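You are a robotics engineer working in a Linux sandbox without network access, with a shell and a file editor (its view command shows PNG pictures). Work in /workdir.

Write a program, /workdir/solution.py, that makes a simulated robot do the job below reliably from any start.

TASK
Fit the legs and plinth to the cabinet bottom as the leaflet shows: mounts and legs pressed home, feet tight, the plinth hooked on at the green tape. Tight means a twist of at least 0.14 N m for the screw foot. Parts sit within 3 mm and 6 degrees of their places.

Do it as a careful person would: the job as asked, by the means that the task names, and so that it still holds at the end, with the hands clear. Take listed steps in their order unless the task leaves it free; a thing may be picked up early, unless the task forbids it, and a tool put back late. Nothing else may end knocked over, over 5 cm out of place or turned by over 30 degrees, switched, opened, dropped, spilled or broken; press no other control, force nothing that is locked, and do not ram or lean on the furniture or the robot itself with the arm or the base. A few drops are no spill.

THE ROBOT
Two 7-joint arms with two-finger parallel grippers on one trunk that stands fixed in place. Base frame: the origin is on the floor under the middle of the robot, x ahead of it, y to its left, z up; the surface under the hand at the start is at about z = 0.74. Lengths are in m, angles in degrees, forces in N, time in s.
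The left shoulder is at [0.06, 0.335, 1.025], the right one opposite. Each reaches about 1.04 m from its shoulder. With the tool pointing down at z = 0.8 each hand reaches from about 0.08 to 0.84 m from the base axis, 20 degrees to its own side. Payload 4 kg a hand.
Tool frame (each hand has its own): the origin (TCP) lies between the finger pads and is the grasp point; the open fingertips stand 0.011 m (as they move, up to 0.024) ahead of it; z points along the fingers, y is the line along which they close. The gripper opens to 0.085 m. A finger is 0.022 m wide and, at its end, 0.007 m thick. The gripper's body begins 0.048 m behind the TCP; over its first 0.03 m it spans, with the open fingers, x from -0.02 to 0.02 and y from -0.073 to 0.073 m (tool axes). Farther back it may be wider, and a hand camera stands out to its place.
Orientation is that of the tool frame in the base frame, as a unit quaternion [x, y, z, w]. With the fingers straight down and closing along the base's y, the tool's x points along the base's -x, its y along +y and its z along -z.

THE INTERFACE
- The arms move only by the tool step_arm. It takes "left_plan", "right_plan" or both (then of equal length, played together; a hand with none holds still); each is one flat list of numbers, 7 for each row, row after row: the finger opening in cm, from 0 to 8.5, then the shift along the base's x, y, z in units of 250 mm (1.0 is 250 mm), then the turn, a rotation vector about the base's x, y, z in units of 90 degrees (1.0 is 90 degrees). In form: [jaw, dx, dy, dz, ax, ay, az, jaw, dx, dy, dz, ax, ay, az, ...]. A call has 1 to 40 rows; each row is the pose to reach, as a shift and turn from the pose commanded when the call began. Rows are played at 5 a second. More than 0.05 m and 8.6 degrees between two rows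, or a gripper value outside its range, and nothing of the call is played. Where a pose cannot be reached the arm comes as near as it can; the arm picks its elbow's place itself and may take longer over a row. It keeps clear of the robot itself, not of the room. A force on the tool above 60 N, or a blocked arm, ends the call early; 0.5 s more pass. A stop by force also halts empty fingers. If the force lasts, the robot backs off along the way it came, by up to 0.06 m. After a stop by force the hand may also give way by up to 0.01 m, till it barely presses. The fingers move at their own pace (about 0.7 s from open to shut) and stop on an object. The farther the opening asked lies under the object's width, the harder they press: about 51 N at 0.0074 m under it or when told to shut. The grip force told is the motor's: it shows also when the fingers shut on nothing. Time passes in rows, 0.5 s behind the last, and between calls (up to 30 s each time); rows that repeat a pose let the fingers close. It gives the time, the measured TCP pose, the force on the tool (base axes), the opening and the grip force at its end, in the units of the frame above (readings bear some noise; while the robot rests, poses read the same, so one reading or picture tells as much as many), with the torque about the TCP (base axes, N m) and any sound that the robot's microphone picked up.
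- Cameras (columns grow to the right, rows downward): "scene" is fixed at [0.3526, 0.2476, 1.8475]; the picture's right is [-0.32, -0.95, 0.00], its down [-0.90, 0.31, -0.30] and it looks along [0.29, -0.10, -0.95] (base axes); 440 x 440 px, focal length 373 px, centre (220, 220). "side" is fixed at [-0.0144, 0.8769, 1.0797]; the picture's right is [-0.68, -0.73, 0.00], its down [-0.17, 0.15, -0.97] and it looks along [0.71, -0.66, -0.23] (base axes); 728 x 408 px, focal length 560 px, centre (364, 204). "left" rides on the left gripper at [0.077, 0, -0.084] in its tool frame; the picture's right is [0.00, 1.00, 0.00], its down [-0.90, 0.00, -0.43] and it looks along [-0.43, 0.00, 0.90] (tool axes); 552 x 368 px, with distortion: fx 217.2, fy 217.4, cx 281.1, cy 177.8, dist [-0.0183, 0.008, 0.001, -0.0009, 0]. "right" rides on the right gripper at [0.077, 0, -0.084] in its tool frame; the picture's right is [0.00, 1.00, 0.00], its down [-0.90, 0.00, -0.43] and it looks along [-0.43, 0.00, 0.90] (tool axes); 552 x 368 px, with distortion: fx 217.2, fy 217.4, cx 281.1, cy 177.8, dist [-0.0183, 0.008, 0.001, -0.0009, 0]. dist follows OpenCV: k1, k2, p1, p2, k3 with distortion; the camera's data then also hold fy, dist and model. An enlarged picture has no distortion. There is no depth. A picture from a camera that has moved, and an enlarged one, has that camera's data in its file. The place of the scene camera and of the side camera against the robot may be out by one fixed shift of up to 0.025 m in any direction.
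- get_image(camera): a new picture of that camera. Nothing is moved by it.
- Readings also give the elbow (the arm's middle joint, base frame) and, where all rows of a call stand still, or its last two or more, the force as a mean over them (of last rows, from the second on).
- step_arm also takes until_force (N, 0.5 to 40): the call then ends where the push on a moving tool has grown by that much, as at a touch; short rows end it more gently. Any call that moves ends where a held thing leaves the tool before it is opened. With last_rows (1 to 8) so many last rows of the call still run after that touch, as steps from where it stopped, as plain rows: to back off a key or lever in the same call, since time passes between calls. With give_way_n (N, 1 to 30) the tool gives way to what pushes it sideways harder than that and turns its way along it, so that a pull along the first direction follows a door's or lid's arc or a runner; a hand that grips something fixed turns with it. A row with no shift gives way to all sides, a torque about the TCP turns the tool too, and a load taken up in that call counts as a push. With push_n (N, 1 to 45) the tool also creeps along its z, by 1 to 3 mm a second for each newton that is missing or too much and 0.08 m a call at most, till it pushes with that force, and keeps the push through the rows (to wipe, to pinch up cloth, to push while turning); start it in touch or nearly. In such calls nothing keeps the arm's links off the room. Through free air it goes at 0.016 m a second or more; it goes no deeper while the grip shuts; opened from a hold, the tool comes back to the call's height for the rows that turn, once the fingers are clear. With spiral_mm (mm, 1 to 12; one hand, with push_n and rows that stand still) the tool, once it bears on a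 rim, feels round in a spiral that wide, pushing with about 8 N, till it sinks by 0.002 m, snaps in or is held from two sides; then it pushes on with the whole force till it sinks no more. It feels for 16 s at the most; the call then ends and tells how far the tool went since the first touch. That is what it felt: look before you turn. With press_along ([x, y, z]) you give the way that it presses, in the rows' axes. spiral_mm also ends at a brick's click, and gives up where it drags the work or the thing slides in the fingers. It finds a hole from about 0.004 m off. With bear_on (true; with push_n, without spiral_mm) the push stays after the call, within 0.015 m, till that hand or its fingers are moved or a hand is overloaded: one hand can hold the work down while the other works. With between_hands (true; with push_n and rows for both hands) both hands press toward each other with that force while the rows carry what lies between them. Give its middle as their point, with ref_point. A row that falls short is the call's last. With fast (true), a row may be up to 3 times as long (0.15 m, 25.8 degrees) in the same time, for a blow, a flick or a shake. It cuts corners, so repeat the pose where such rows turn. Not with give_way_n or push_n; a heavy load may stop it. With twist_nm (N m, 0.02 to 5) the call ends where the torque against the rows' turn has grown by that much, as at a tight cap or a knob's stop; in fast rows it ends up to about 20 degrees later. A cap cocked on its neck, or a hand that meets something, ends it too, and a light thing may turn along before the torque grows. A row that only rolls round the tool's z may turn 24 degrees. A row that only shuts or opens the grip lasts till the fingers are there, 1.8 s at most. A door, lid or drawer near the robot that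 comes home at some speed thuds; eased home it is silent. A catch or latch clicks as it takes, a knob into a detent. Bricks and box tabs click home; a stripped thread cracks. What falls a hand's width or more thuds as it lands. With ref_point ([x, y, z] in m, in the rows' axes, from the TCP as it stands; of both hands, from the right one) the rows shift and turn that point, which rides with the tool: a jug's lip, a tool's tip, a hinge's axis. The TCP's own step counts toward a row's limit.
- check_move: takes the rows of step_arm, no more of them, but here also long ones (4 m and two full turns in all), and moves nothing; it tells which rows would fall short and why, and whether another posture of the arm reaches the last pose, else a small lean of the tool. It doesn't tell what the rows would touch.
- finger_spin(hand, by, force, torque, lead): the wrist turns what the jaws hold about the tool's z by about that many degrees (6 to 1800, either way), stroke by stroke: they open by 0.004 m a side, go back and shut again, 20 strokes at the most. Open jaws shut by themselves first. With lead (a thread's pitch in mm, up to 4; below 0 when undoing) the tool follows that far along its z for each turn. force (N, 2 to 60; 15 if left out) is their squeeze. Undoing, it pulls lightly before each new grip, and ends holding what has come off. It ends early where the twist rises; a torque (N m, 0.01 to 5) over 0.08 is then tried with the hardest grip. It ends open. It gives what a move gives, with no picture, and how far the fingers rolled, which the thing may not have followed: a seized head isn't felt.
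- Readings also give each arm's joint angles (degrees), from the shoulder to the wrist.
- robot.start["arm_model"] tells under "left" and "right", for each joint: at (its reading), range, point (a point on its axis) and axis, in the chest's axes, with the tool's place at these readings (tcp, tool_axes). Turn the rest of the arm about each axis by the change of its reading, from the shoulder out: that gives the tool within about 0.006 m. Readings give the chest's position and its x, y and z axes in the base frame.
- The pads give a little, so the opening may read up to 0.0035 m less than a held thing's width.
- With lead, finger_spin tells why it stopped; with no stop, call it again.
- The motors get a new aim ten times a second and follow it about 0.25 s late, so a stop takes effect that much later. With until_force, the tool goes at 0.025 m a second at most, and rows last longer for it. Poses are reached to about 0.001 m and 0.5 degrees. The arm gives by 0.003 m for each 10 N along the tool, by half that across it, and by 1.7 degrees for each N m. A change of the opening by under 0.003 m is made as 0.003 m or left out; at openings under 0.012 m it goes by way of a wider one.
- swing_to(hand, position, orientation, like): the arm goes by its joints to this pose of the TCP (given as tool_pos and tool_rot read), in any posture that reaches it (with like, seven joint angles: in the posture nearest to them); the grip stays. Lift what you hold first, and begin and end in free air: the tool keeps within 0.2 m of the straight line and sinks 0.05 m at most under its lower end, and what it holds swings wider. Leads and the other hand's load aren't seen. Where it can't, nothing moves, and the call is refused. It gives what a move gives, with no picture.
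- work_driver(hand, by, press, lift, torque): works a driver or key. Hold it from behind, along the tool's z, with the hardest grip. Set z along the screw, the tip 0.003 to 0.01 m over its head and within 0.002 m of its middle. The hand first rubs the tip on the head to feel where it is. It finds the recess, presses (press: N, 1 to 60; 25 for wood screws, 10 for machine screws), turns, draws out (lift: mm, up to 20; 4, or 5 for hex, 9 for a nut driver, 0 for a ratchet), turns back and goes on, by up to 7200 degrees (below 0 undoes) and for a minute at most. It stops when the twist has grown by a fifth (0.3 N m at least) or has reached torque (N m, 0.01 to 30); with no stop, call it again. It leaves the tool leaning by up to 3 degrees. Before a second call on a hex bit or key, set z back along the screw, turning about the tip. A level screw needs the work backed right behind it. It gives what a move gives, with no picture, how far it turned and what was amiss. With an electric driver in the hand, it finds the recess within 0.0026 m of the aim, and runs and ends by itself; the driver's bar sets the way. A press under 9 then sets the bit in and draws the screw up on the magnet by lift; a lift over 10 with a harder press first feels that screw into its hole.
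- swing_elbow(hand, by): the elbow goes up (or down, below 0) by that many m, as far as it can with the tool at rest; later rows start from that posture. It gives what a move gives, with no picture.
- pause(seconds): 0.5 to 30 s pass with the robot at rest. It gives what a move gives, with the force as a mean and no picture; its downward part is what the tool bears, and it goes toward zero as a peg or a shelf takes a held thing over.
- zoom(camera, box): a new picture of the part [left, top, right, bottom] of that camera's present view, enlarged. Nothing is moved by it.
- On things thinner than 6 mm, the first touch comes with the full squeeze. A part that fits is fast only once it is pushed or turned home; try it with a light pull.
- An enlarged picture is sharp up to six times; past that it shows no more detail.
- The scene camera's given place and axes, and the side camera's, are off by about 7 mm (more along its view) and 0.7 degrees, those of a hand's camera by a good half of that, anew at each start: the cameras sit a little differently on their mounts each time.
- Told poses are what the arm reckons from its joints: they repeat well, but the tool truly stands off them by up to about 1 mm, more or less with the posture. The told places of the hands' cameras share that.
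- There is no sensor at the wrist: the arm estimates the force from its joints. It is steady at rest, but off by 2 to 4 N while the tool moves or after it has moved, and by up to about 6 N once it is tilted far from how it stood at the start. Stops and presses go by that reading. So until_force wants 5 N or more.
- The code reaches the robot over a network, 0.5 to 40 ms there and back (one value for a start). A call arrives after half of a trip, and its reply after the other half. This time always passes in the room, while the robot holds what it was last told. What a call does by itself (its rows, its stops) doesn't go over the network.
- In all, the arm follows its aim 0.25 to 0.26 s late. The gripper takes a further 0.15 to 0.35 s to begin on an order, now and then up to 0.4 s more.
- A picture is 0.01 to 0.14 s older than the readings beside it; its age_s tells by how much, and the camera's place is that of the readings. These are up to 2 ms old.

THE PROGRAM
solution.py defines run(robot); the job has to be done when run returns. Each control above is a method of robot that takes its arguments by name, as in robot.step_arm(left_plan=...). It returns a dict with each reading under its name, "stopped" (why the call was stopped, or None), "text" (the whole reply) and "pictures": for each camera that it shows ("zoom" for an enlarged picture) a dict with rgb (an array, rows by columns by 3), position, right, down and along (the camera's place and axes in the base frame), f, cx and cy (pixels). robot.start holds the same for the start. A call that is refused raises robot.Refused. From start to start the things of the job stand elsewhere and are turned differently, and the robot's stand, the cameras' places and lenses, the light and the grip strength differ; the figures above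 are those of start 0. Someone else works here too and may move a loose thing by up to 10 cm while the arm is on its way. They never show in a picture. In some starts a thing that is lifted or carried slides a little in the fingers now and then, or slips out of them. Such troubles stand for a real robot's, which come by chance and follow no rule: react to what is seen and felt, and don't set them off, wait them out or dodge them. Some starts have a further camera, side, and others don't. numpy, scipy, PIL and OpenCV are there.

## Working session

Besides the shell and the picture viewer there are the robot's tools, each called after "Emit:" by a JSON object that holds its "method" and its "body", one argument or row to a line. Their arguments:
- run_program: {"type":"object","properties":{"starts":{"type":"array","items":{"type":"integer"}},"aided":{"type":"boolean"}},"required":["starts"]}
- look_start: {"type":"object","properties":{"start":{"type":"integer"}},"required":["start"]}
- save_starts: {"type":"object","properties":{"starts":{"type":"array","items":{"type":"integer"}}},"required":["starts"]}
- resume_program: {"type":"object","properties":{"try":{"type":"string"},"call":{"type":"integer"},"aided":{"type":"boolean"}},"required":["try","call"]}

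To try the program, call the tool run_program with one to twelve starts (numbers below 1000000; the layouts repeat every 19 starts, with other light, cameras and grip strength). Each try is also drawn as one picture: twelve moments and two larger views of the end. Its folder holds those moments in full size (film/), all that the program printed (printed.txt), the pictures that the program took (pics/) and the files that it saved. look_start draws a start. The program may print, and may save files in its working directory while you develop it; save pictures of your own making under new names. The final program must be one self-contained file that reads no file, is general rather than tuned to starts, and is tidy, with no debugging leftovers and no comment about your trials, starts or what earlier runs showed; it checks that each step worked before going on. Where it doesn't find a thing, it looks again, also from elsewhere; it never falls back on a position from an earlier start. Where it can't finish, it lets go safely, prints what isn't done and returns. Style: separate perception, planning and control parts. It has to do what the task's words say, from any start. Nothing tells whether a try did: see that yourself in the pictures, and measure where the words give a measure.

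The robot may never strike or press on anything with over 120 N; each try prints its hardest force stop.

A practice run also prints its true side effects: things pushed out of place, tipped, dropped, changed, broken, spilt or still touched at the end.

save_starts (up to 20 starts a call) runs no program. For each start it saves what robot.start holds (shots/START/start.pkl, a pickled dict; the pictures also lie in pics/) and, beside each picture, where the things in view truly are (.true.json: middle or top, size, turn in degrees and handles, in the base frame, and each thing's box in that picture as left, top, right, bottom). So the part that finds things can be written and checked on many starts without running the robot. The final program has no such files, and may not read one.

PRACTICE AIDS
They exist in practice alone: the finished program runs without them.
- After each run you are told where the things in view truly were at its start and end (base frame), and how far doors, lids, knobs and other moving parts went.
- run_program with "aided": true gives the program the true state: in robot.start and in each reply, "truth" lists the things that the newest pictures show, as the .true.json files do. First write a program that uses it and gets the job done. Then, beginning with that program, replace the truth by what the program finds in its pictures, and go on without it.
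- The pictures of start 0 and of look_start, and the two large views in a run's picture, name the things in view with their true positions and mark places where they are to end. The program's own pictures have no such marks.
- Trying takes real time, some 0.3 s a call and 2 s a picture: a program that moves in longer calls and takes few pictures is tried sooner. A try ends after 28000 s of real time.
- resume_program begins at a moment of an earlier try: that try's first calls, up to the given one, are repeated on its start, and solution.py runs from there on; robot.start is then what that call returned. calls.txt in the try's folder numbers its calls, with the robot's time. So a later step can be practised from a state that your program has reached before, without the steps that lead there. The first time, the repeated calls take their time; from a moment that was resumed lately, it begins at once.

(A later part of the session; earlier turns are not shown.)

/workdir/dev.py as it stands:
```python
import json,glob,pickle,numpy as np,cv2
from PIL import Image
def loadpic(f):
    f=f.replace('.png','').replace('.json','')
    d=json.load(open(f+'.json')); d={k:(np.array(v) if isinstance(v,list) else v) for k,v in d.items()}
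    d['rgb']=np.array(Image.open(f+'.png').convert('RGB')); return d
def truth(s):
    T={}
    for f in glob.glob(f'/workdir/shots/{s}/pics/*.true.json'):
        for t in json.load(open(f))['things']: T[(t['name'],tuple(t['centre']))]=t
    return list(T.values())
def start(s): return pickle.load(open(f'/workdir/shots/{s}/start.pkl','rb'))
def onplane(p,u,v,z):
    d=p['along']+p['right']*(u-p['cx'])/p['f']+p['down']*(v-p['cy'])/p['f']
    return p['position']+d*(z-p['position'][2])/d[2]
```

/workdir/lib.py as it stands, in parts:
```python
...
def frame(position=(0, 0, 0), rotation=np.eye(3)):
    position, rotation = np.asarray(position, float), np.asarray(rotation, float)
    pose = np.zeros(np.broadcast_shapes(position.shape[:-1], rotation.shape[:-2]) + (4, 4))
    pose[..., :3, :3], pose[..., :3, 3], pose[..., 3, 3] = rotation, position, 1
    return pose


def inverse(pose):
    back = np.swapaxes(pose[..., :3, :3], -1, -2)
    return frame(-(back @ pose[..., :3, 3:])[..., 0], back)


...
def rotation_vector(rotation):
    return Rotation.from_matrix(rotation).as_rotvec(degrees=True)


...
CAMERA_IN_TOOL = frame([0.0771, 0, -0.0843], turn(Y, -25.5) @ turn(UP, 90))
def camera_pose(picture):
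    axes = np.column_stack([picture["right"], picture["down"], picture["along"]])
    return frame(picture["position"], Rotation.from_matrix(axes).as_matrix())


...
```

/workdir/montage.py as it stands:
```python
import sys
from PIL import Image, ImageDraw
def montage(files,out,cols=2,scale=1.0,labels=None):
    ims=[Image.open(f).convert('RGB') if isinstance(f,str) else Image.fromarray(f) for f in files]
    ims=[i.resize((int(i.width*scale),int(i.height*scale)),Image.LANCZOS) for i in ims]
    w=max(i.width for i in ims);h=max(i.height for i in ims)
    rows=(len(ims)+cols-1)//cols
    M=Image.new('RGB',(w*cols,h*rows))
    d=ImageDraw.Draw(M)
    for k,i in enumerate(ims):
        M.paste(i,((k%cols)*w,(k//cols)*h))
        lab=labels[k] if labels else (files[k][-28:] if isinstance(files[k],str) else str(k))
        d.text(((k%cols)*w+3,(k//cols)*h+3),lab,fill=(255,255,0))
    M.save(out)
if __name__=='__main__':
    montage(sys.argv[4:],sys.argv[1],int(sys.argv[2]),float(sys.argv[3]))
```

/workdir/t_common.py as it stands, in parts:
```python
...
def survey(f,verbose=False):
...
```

```bash
cd /workdir && grep -rh "fall short\|would reach\|can be reached\|reach" runs/00[1-4]*/printed.txt | head -8 | cut -c1-400; grep -rh "spiral\|sank\|snap" runs/*/printed.txt | head -8 | cut -c1-520; python3 - <<'EOF'
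import sys; sys.path.insert(0,'/workdir')
from t_common import *
O=pickle.load(open('O.pkl','rb'))
o=[o for o in O if 'ends' in o][0]
print([ (p['rgb'].shape,round(p['f'])) for p in o['scene']],[ (p['rgb'].shape,round(p['f'])) for p in o['cal']['left'][:1]],[(x[3]['rgb'].shape,round(x[3]['f'])) for x in o['ends'][:1]+o['fing'][:1]],[(x[2]['rgb'].shape,round(x[2]['f'])) for x in o['close'][:2]])
print({k:v for k,v in o['cal']['left'][0].items() if k!='rgb'})
for o in O[:9]:
    for x in o.get('fing',[])[::2]:
        D=inverse(CAMERA_IN_TOOL)@inverse(x[2])@camera_pose(x[3]); print(x[0],D[:3,3]*1e3,rotation_vector(D[:3,:3]),'corr',o['corr'][x[0]][:3,3]*1e3,rotation_vector(o['corr'][x[0]][:3,:3]))
for s in range(0,19,3):
    st=start(s); print(s,{c:(p['rgb'].shape[:2],round(p['f'],1),round(p['cx'],1),round(p['cy'],1)) for c,p in st['pictures'].items()},st['chest position'],st['left_tool_pos'],st['right_tool_pos'])
EOF
```

```text
{'stopped': None, 'text': 'right hand would fall short: row 3, 4 (row 3: joint 4 at its end (1 is at the shoulder); short by 0.082 m and 0.0 degrees; no clear posture reaches the last pose from here)', 'right hand would fall short': 'row 3, 4 (row 3: joint 4 at its end (1 is at the shoulder); short by 0.082 m and 0.0 degrees; no clear posture reaches the last pose from here)', 'pictures': {}}
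spiral | t 26.7 pos [0.5543, -0.0051, 0.7886] F [-0.3, 0.7, 2.1] M [-0.21, -0.19, 0.08] w 0.04 g 45.4 | stop stopped in row 5 (left hand): it sank and bears again, or is held from two sides; the commanded pose is now the measured one | left joints allow a turn about the tool's z of: [60.0, -350.0] / the left tool went since the first touch: [-0.0025, -0.0005, -0.0119] / heard: snap / stopped in row 5 (left hand): it sank and bears again, or is held from two sides; the commanded pose is now the measured one
{'stopped': 'stopped in row 5 (left hand): it sank and bears again, or is held from two sides; the commanded pose is now the measured one', 'clock': 26.7, 'left_tool_pos': [0.5543, -0.0051, 0.7886], 'left_tool_rot': [0.0, 1.0, 0.0, 0.003], 'left_wrist_force': [-0.3, 0.7, 2.1], 'left_mean force': [-1.46, 0.77, 9.22], 'left_ft_torque': [-0.21, -0.19, 0.08], 'left_width': 0.04, 'left_grasp_force': 45.4, 'left_joint angles': [13.2, 62.5, -47.1, 70.1, 45.7, 65.7, 117.6], 'left_elbow': [0.4229, 0.252, 1.2231], 'right_too
spiral | t 57.2 pos [0.5543, -0.0059, 0.8481] F [-0.4, 0.4, 2.3] M [-0.05, 0.03, 0.1] w 0.0317 g 50.7 | stop stopped in row 5 (left hand): it sank and bears again, or is held from two sides; the commanded pose is now the measured one | left joints allow a turn about the tool's z of: [60.0, -350.0] / the left tool went since the first touch: [-0.0006, -0.0009, -0.0193] / stopped in row 5 (left hand): it sank and bears again, or is held from two sides; the commanded pose is now the measured one
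push | t 59.8 pos [0.5539, -0.0053, 0.8466] F [-13.4, 11.6, 45.1] M [0.04, 0.5, 0.05] w 0.0317 g 51.0 | stop None | left joints allow a turn about the tool's z of: [60.0, -350.0] / heard: snap
[((440, 440, 3), 360), ((440, 440, 3), 768), ((440, 440, 3), 768), ((440, 440, 3), 768)] [((372, 552, 3), 320)] [((372, 552, 3), 1279), ((372, 552, 3), 476)] [((372, 552, 3), 617), ((372, 552, 3), 610)]
{'position': array([0.57, 0.25, 1.09]), 'right': array([ 0.94, -0.28,  0.18]), 'down': array([-0.33, -0.85,  0.42]), 'along': array([ 0.03, -0.46, -0.89]), 'f': 320.4, 'cx': 275.3, 'cy': 267.6, 'age_s': 0.023}
left [-0.74  0.77  0.32] [-0.01  0.06  0.15] corr [-1.89  2.    0.78] [0.04 0.1  0.01]
right [ 0.06 -0.94 -0.12] [ 0.07 -0.11  0.03] corr [0.88 0.33 6.21] [-0.11  0.39  0.4 ]
left [1.04 0.11 0.38] [-0.04  0.1  -0.01] corr [-0.05 -0.8   1.67] [ 0.17  0.23 -0.11]
right [-0.6   0.55  0.54] [-0.04  0.01  0.02] corr [-2.75  2.74  3.65] [-0.09  0.49  0.04]
left [ 0.88 -0.14 -0.34] [ 0.05 -0.16 -0.01] corr [ 0.08  1.12 -5.  ] [-0.08  0.   -0.07]
right [-0.13  0.77  0.54] [-0.03  0.01  0.07] corr [-2.71 -0.6   8.77] [ 0.19 -0.02  0.07]
left [-0.97  0.63  0.24] [-0.05  0.05  0.02] corr [-5.95  2.2  -0.2 ] [-0.13 -0.06 -0.45]
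right [ 0.13 -0.41  0.01] [ 0.17 -0.03  0.03] corr [ 1.85 -0.03 -2.89] [ 0.25 -0.03  0.  ]
left [1.11 0.09 0.04] [-0.05 -0.03  0.01] corr [ 0.36  1.98 12.2 ] [ 0.24  0.29 -0.17]
right [-0.68  0.68  0.49] [-0.01 -0.01  0.06] corr [-0.13  1.78 -2.81] [ 0.12 -0.14  0.28]
left [0.04 1.21 0.25] [-0.06 -0.05 -0.02] corr [ 1.67  2.05 -6.1 ] [-0.11 -0.05  0.21]
right [-0.63 -0.05 -0.36] [ 0.11 -0.03  0.07] corr [-2.77 -3.11  5.86] [0.18 0.02 0.15]
0 {'scene': ((440, 440), 373.4, 220.0, 220.0), 'right': ((368, 552), 217.2, 281.1, 177.8), 'left': ((368, 552), 217.2, 281.1, 177.8), 'side': ((408, 728), 560.5, 364.0, 204.0)} [0.0001, 0.0001, 1.0247] [0.5286, 0.1258, 0.9893] [0.4925, -0.2297, 1.0036]
3 {'scene': ((440, 440), 366.9, 220.0, 220.0), 'right': ((368, 552), 217.2, 281.1, 177.8), 'left': ((368, 552), 217.2, 281.1, 177.8), 'side': ((408, 728), 400.4, 364.0, 204.0)} [-0.0001, 0.0002, 1.0248] [0.4404, 0.1308, 1.0791] [0.4831, -0.2503, 1.0777]
6 {'scene': ((440, 440), 362.9, 220.0, 220.0), 'right': ((368, 552), 217.2, 281.1, 177.8), 'left': ((368, 552), 217.2, 281.1, 177.8), 'side': ((408, 728), 547.9, 364.0, 204.0)} [-0.0001, 0.0, 1.0247] [0.5595, 0.2926, 0.9871] [0.4265, -0.1718, 1.0889]
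9 {'scene': ((440, 440), 356.0, 220.0, 220.0), 'right': ((368, 552), 217.2, 281.1, 177.8), 'left': ((368, 552), 217.2, 281.1, 177.8), 'side': ((408, 728), 557.6, 364.0, 204.0)} [0.0001, 0.0, 1.0247] [0.5171, 0.1673, 1.0237] [0.4668, -0.2785, 1.0855]
12 {'scene': ((440, 440), 338.3, 220.0, 220.0), 'right': ((368, 552), 217.2, 281.1, 177.8), 'left': ((368, 552), 217.2, 281.1, 177.8), 'side': ((408, 728), 560.5, 364.0, 204.0)} [-0.0, -0.0, 1.0249] [0.449, 0.1016, 1.0848] [0.4584, -0.2932, 1.0276]
15 {'scene': ((440, 440), 480.3, 220.0, 220.0), 'right': ((368, 552), 217.2, 281.1, 177.8), 'left': ((368, 552), 217.2, 281.1, 177.8), 'side': ((408, 728), 560.5, 364.0, 204.0)} [0.0002, 0.0, 1.0248] [0.4511, 0.0918, 1.0868] [0.5164, -0.4411, 1.0133]
18 {'scene': ((440, 440), 344.4, 220.0, 220.0), 'right': ((368, 552), 217.2, 281.1, 177.8), 'left': ((368, 552), 217.2, 281.1, 177.8), 'side': ((408, 728), 560.5, 364.0, 204.0)} [-0.0001, 0.0, 1.0248] [0.534, 0.1001, 0.9887] [0.4828, -0.2486, 1.0029]
```

```bash
cd /workdir && ls runs/ && python3 - <<'EOF'
import sys; sys.path.insert(0,'/workdir')
from t_common import *
for f in sorted(glob.glob('runs/006*/survey.pkl')):
    o=pickle.load(open(f,'rb')); s=int(f.split('start')[1].split('/')[0]); 
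    if s>18: continue
    st=start(s)
    for x in o.get('fing',[])[::2]:
        h=x[0]
        D=inverse(CAMERA_IN_TOOL)@inverse(x[2])@camera_pose(x[3])
        T=frame(st[h+'_tool_pos'],Rotation.from_quat(st[h+'_tool_rot']).as_matrix()); E=inverse(CAMERA_IN_TOOL)@inverse(T)@camera_pose(st['pictures'][h])
        print(s,h,D[:3,3]*1e3,rotation_vector(D[:3,:3]),'start',E[:3,3]*1e3,rotation_vector(E[:3,:3]))
EOF
```

```text
002_start0
003_start0
004_start0
005_start1
005_start2
005_start3
006_start10
006_start13
006_start14
006_start16
006_start17
006_start7
007_start0
008_start0
009_start0
010_start0
011_start0
012_start0
10 left [-0.74  0.77  0.32] [-0.01  0.06  0.15] start [ 1.13 -0.32 -0.33] [ 0.08 -0.11  0.04]
10 right [ 0.06 -0.94 -0.12] [ 0.07 -0.11  0.03] start [ 0.16 -0.95 -0.34] [-0.01 -0.15  0.01]
13 left [1.04 0.11 0.38] [-0.04  0.1  -0.01] start [-0.63  0.18 -0.14] [-0.05 -0.05 -0.02]
13 right [-0.6   0.55  0.54] [-0.04  0.01  0.02] start [-0.6   0.59  0.45] [-0.02 -0.06 -0.01]
14 left [ 0.88 -0.14 -0.34] [ 0.05 -0.16 -0.01] start [-0.6   0.94 -0.11] [-0.    0.03  0.03]
14 right [-0.13  0.77  0.54] [-0.03  0.01  0.07] start [-0.1   0.86  0.3 ] [-0.05  0.02  0.06]
16 left [-0.97  0.63  0.24] [-0.05  0.05  0.02] start [ 0.55  0.09 -0.18] [ 0.07 -0.    0.02]
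16 right [ 0.13 -0.41  0.01] [ 0.17 -0.03  0.03] start [ 0.3  -0.32 -0.26] [ 0.05  0.01 -0.05]
17 left [1.11 0.09 0.04] [-0.05 -0.03  0.01] start [-0.98  0.57 -0.12] [ 0.07 -0.09  0.03]
17 right [-0.68  0.68  0.49] [-0.01 -0.01  0.06] start [-0.65  1.08  0.46] [ 0.03 -0.01  0.05]
7 left [0.04 1.21 0.25] [-0.06 -0.05 -0.02] start [ 0.11 -0.5  -0.35] [ 0.11 -0.06  0.11]
7 right [-0.63 -0.05 -0.36] [ 0.11 -0.03  0.07] start [-0.6  -0.49 -0.12] [ 0.08 -0.03  0.02]
```

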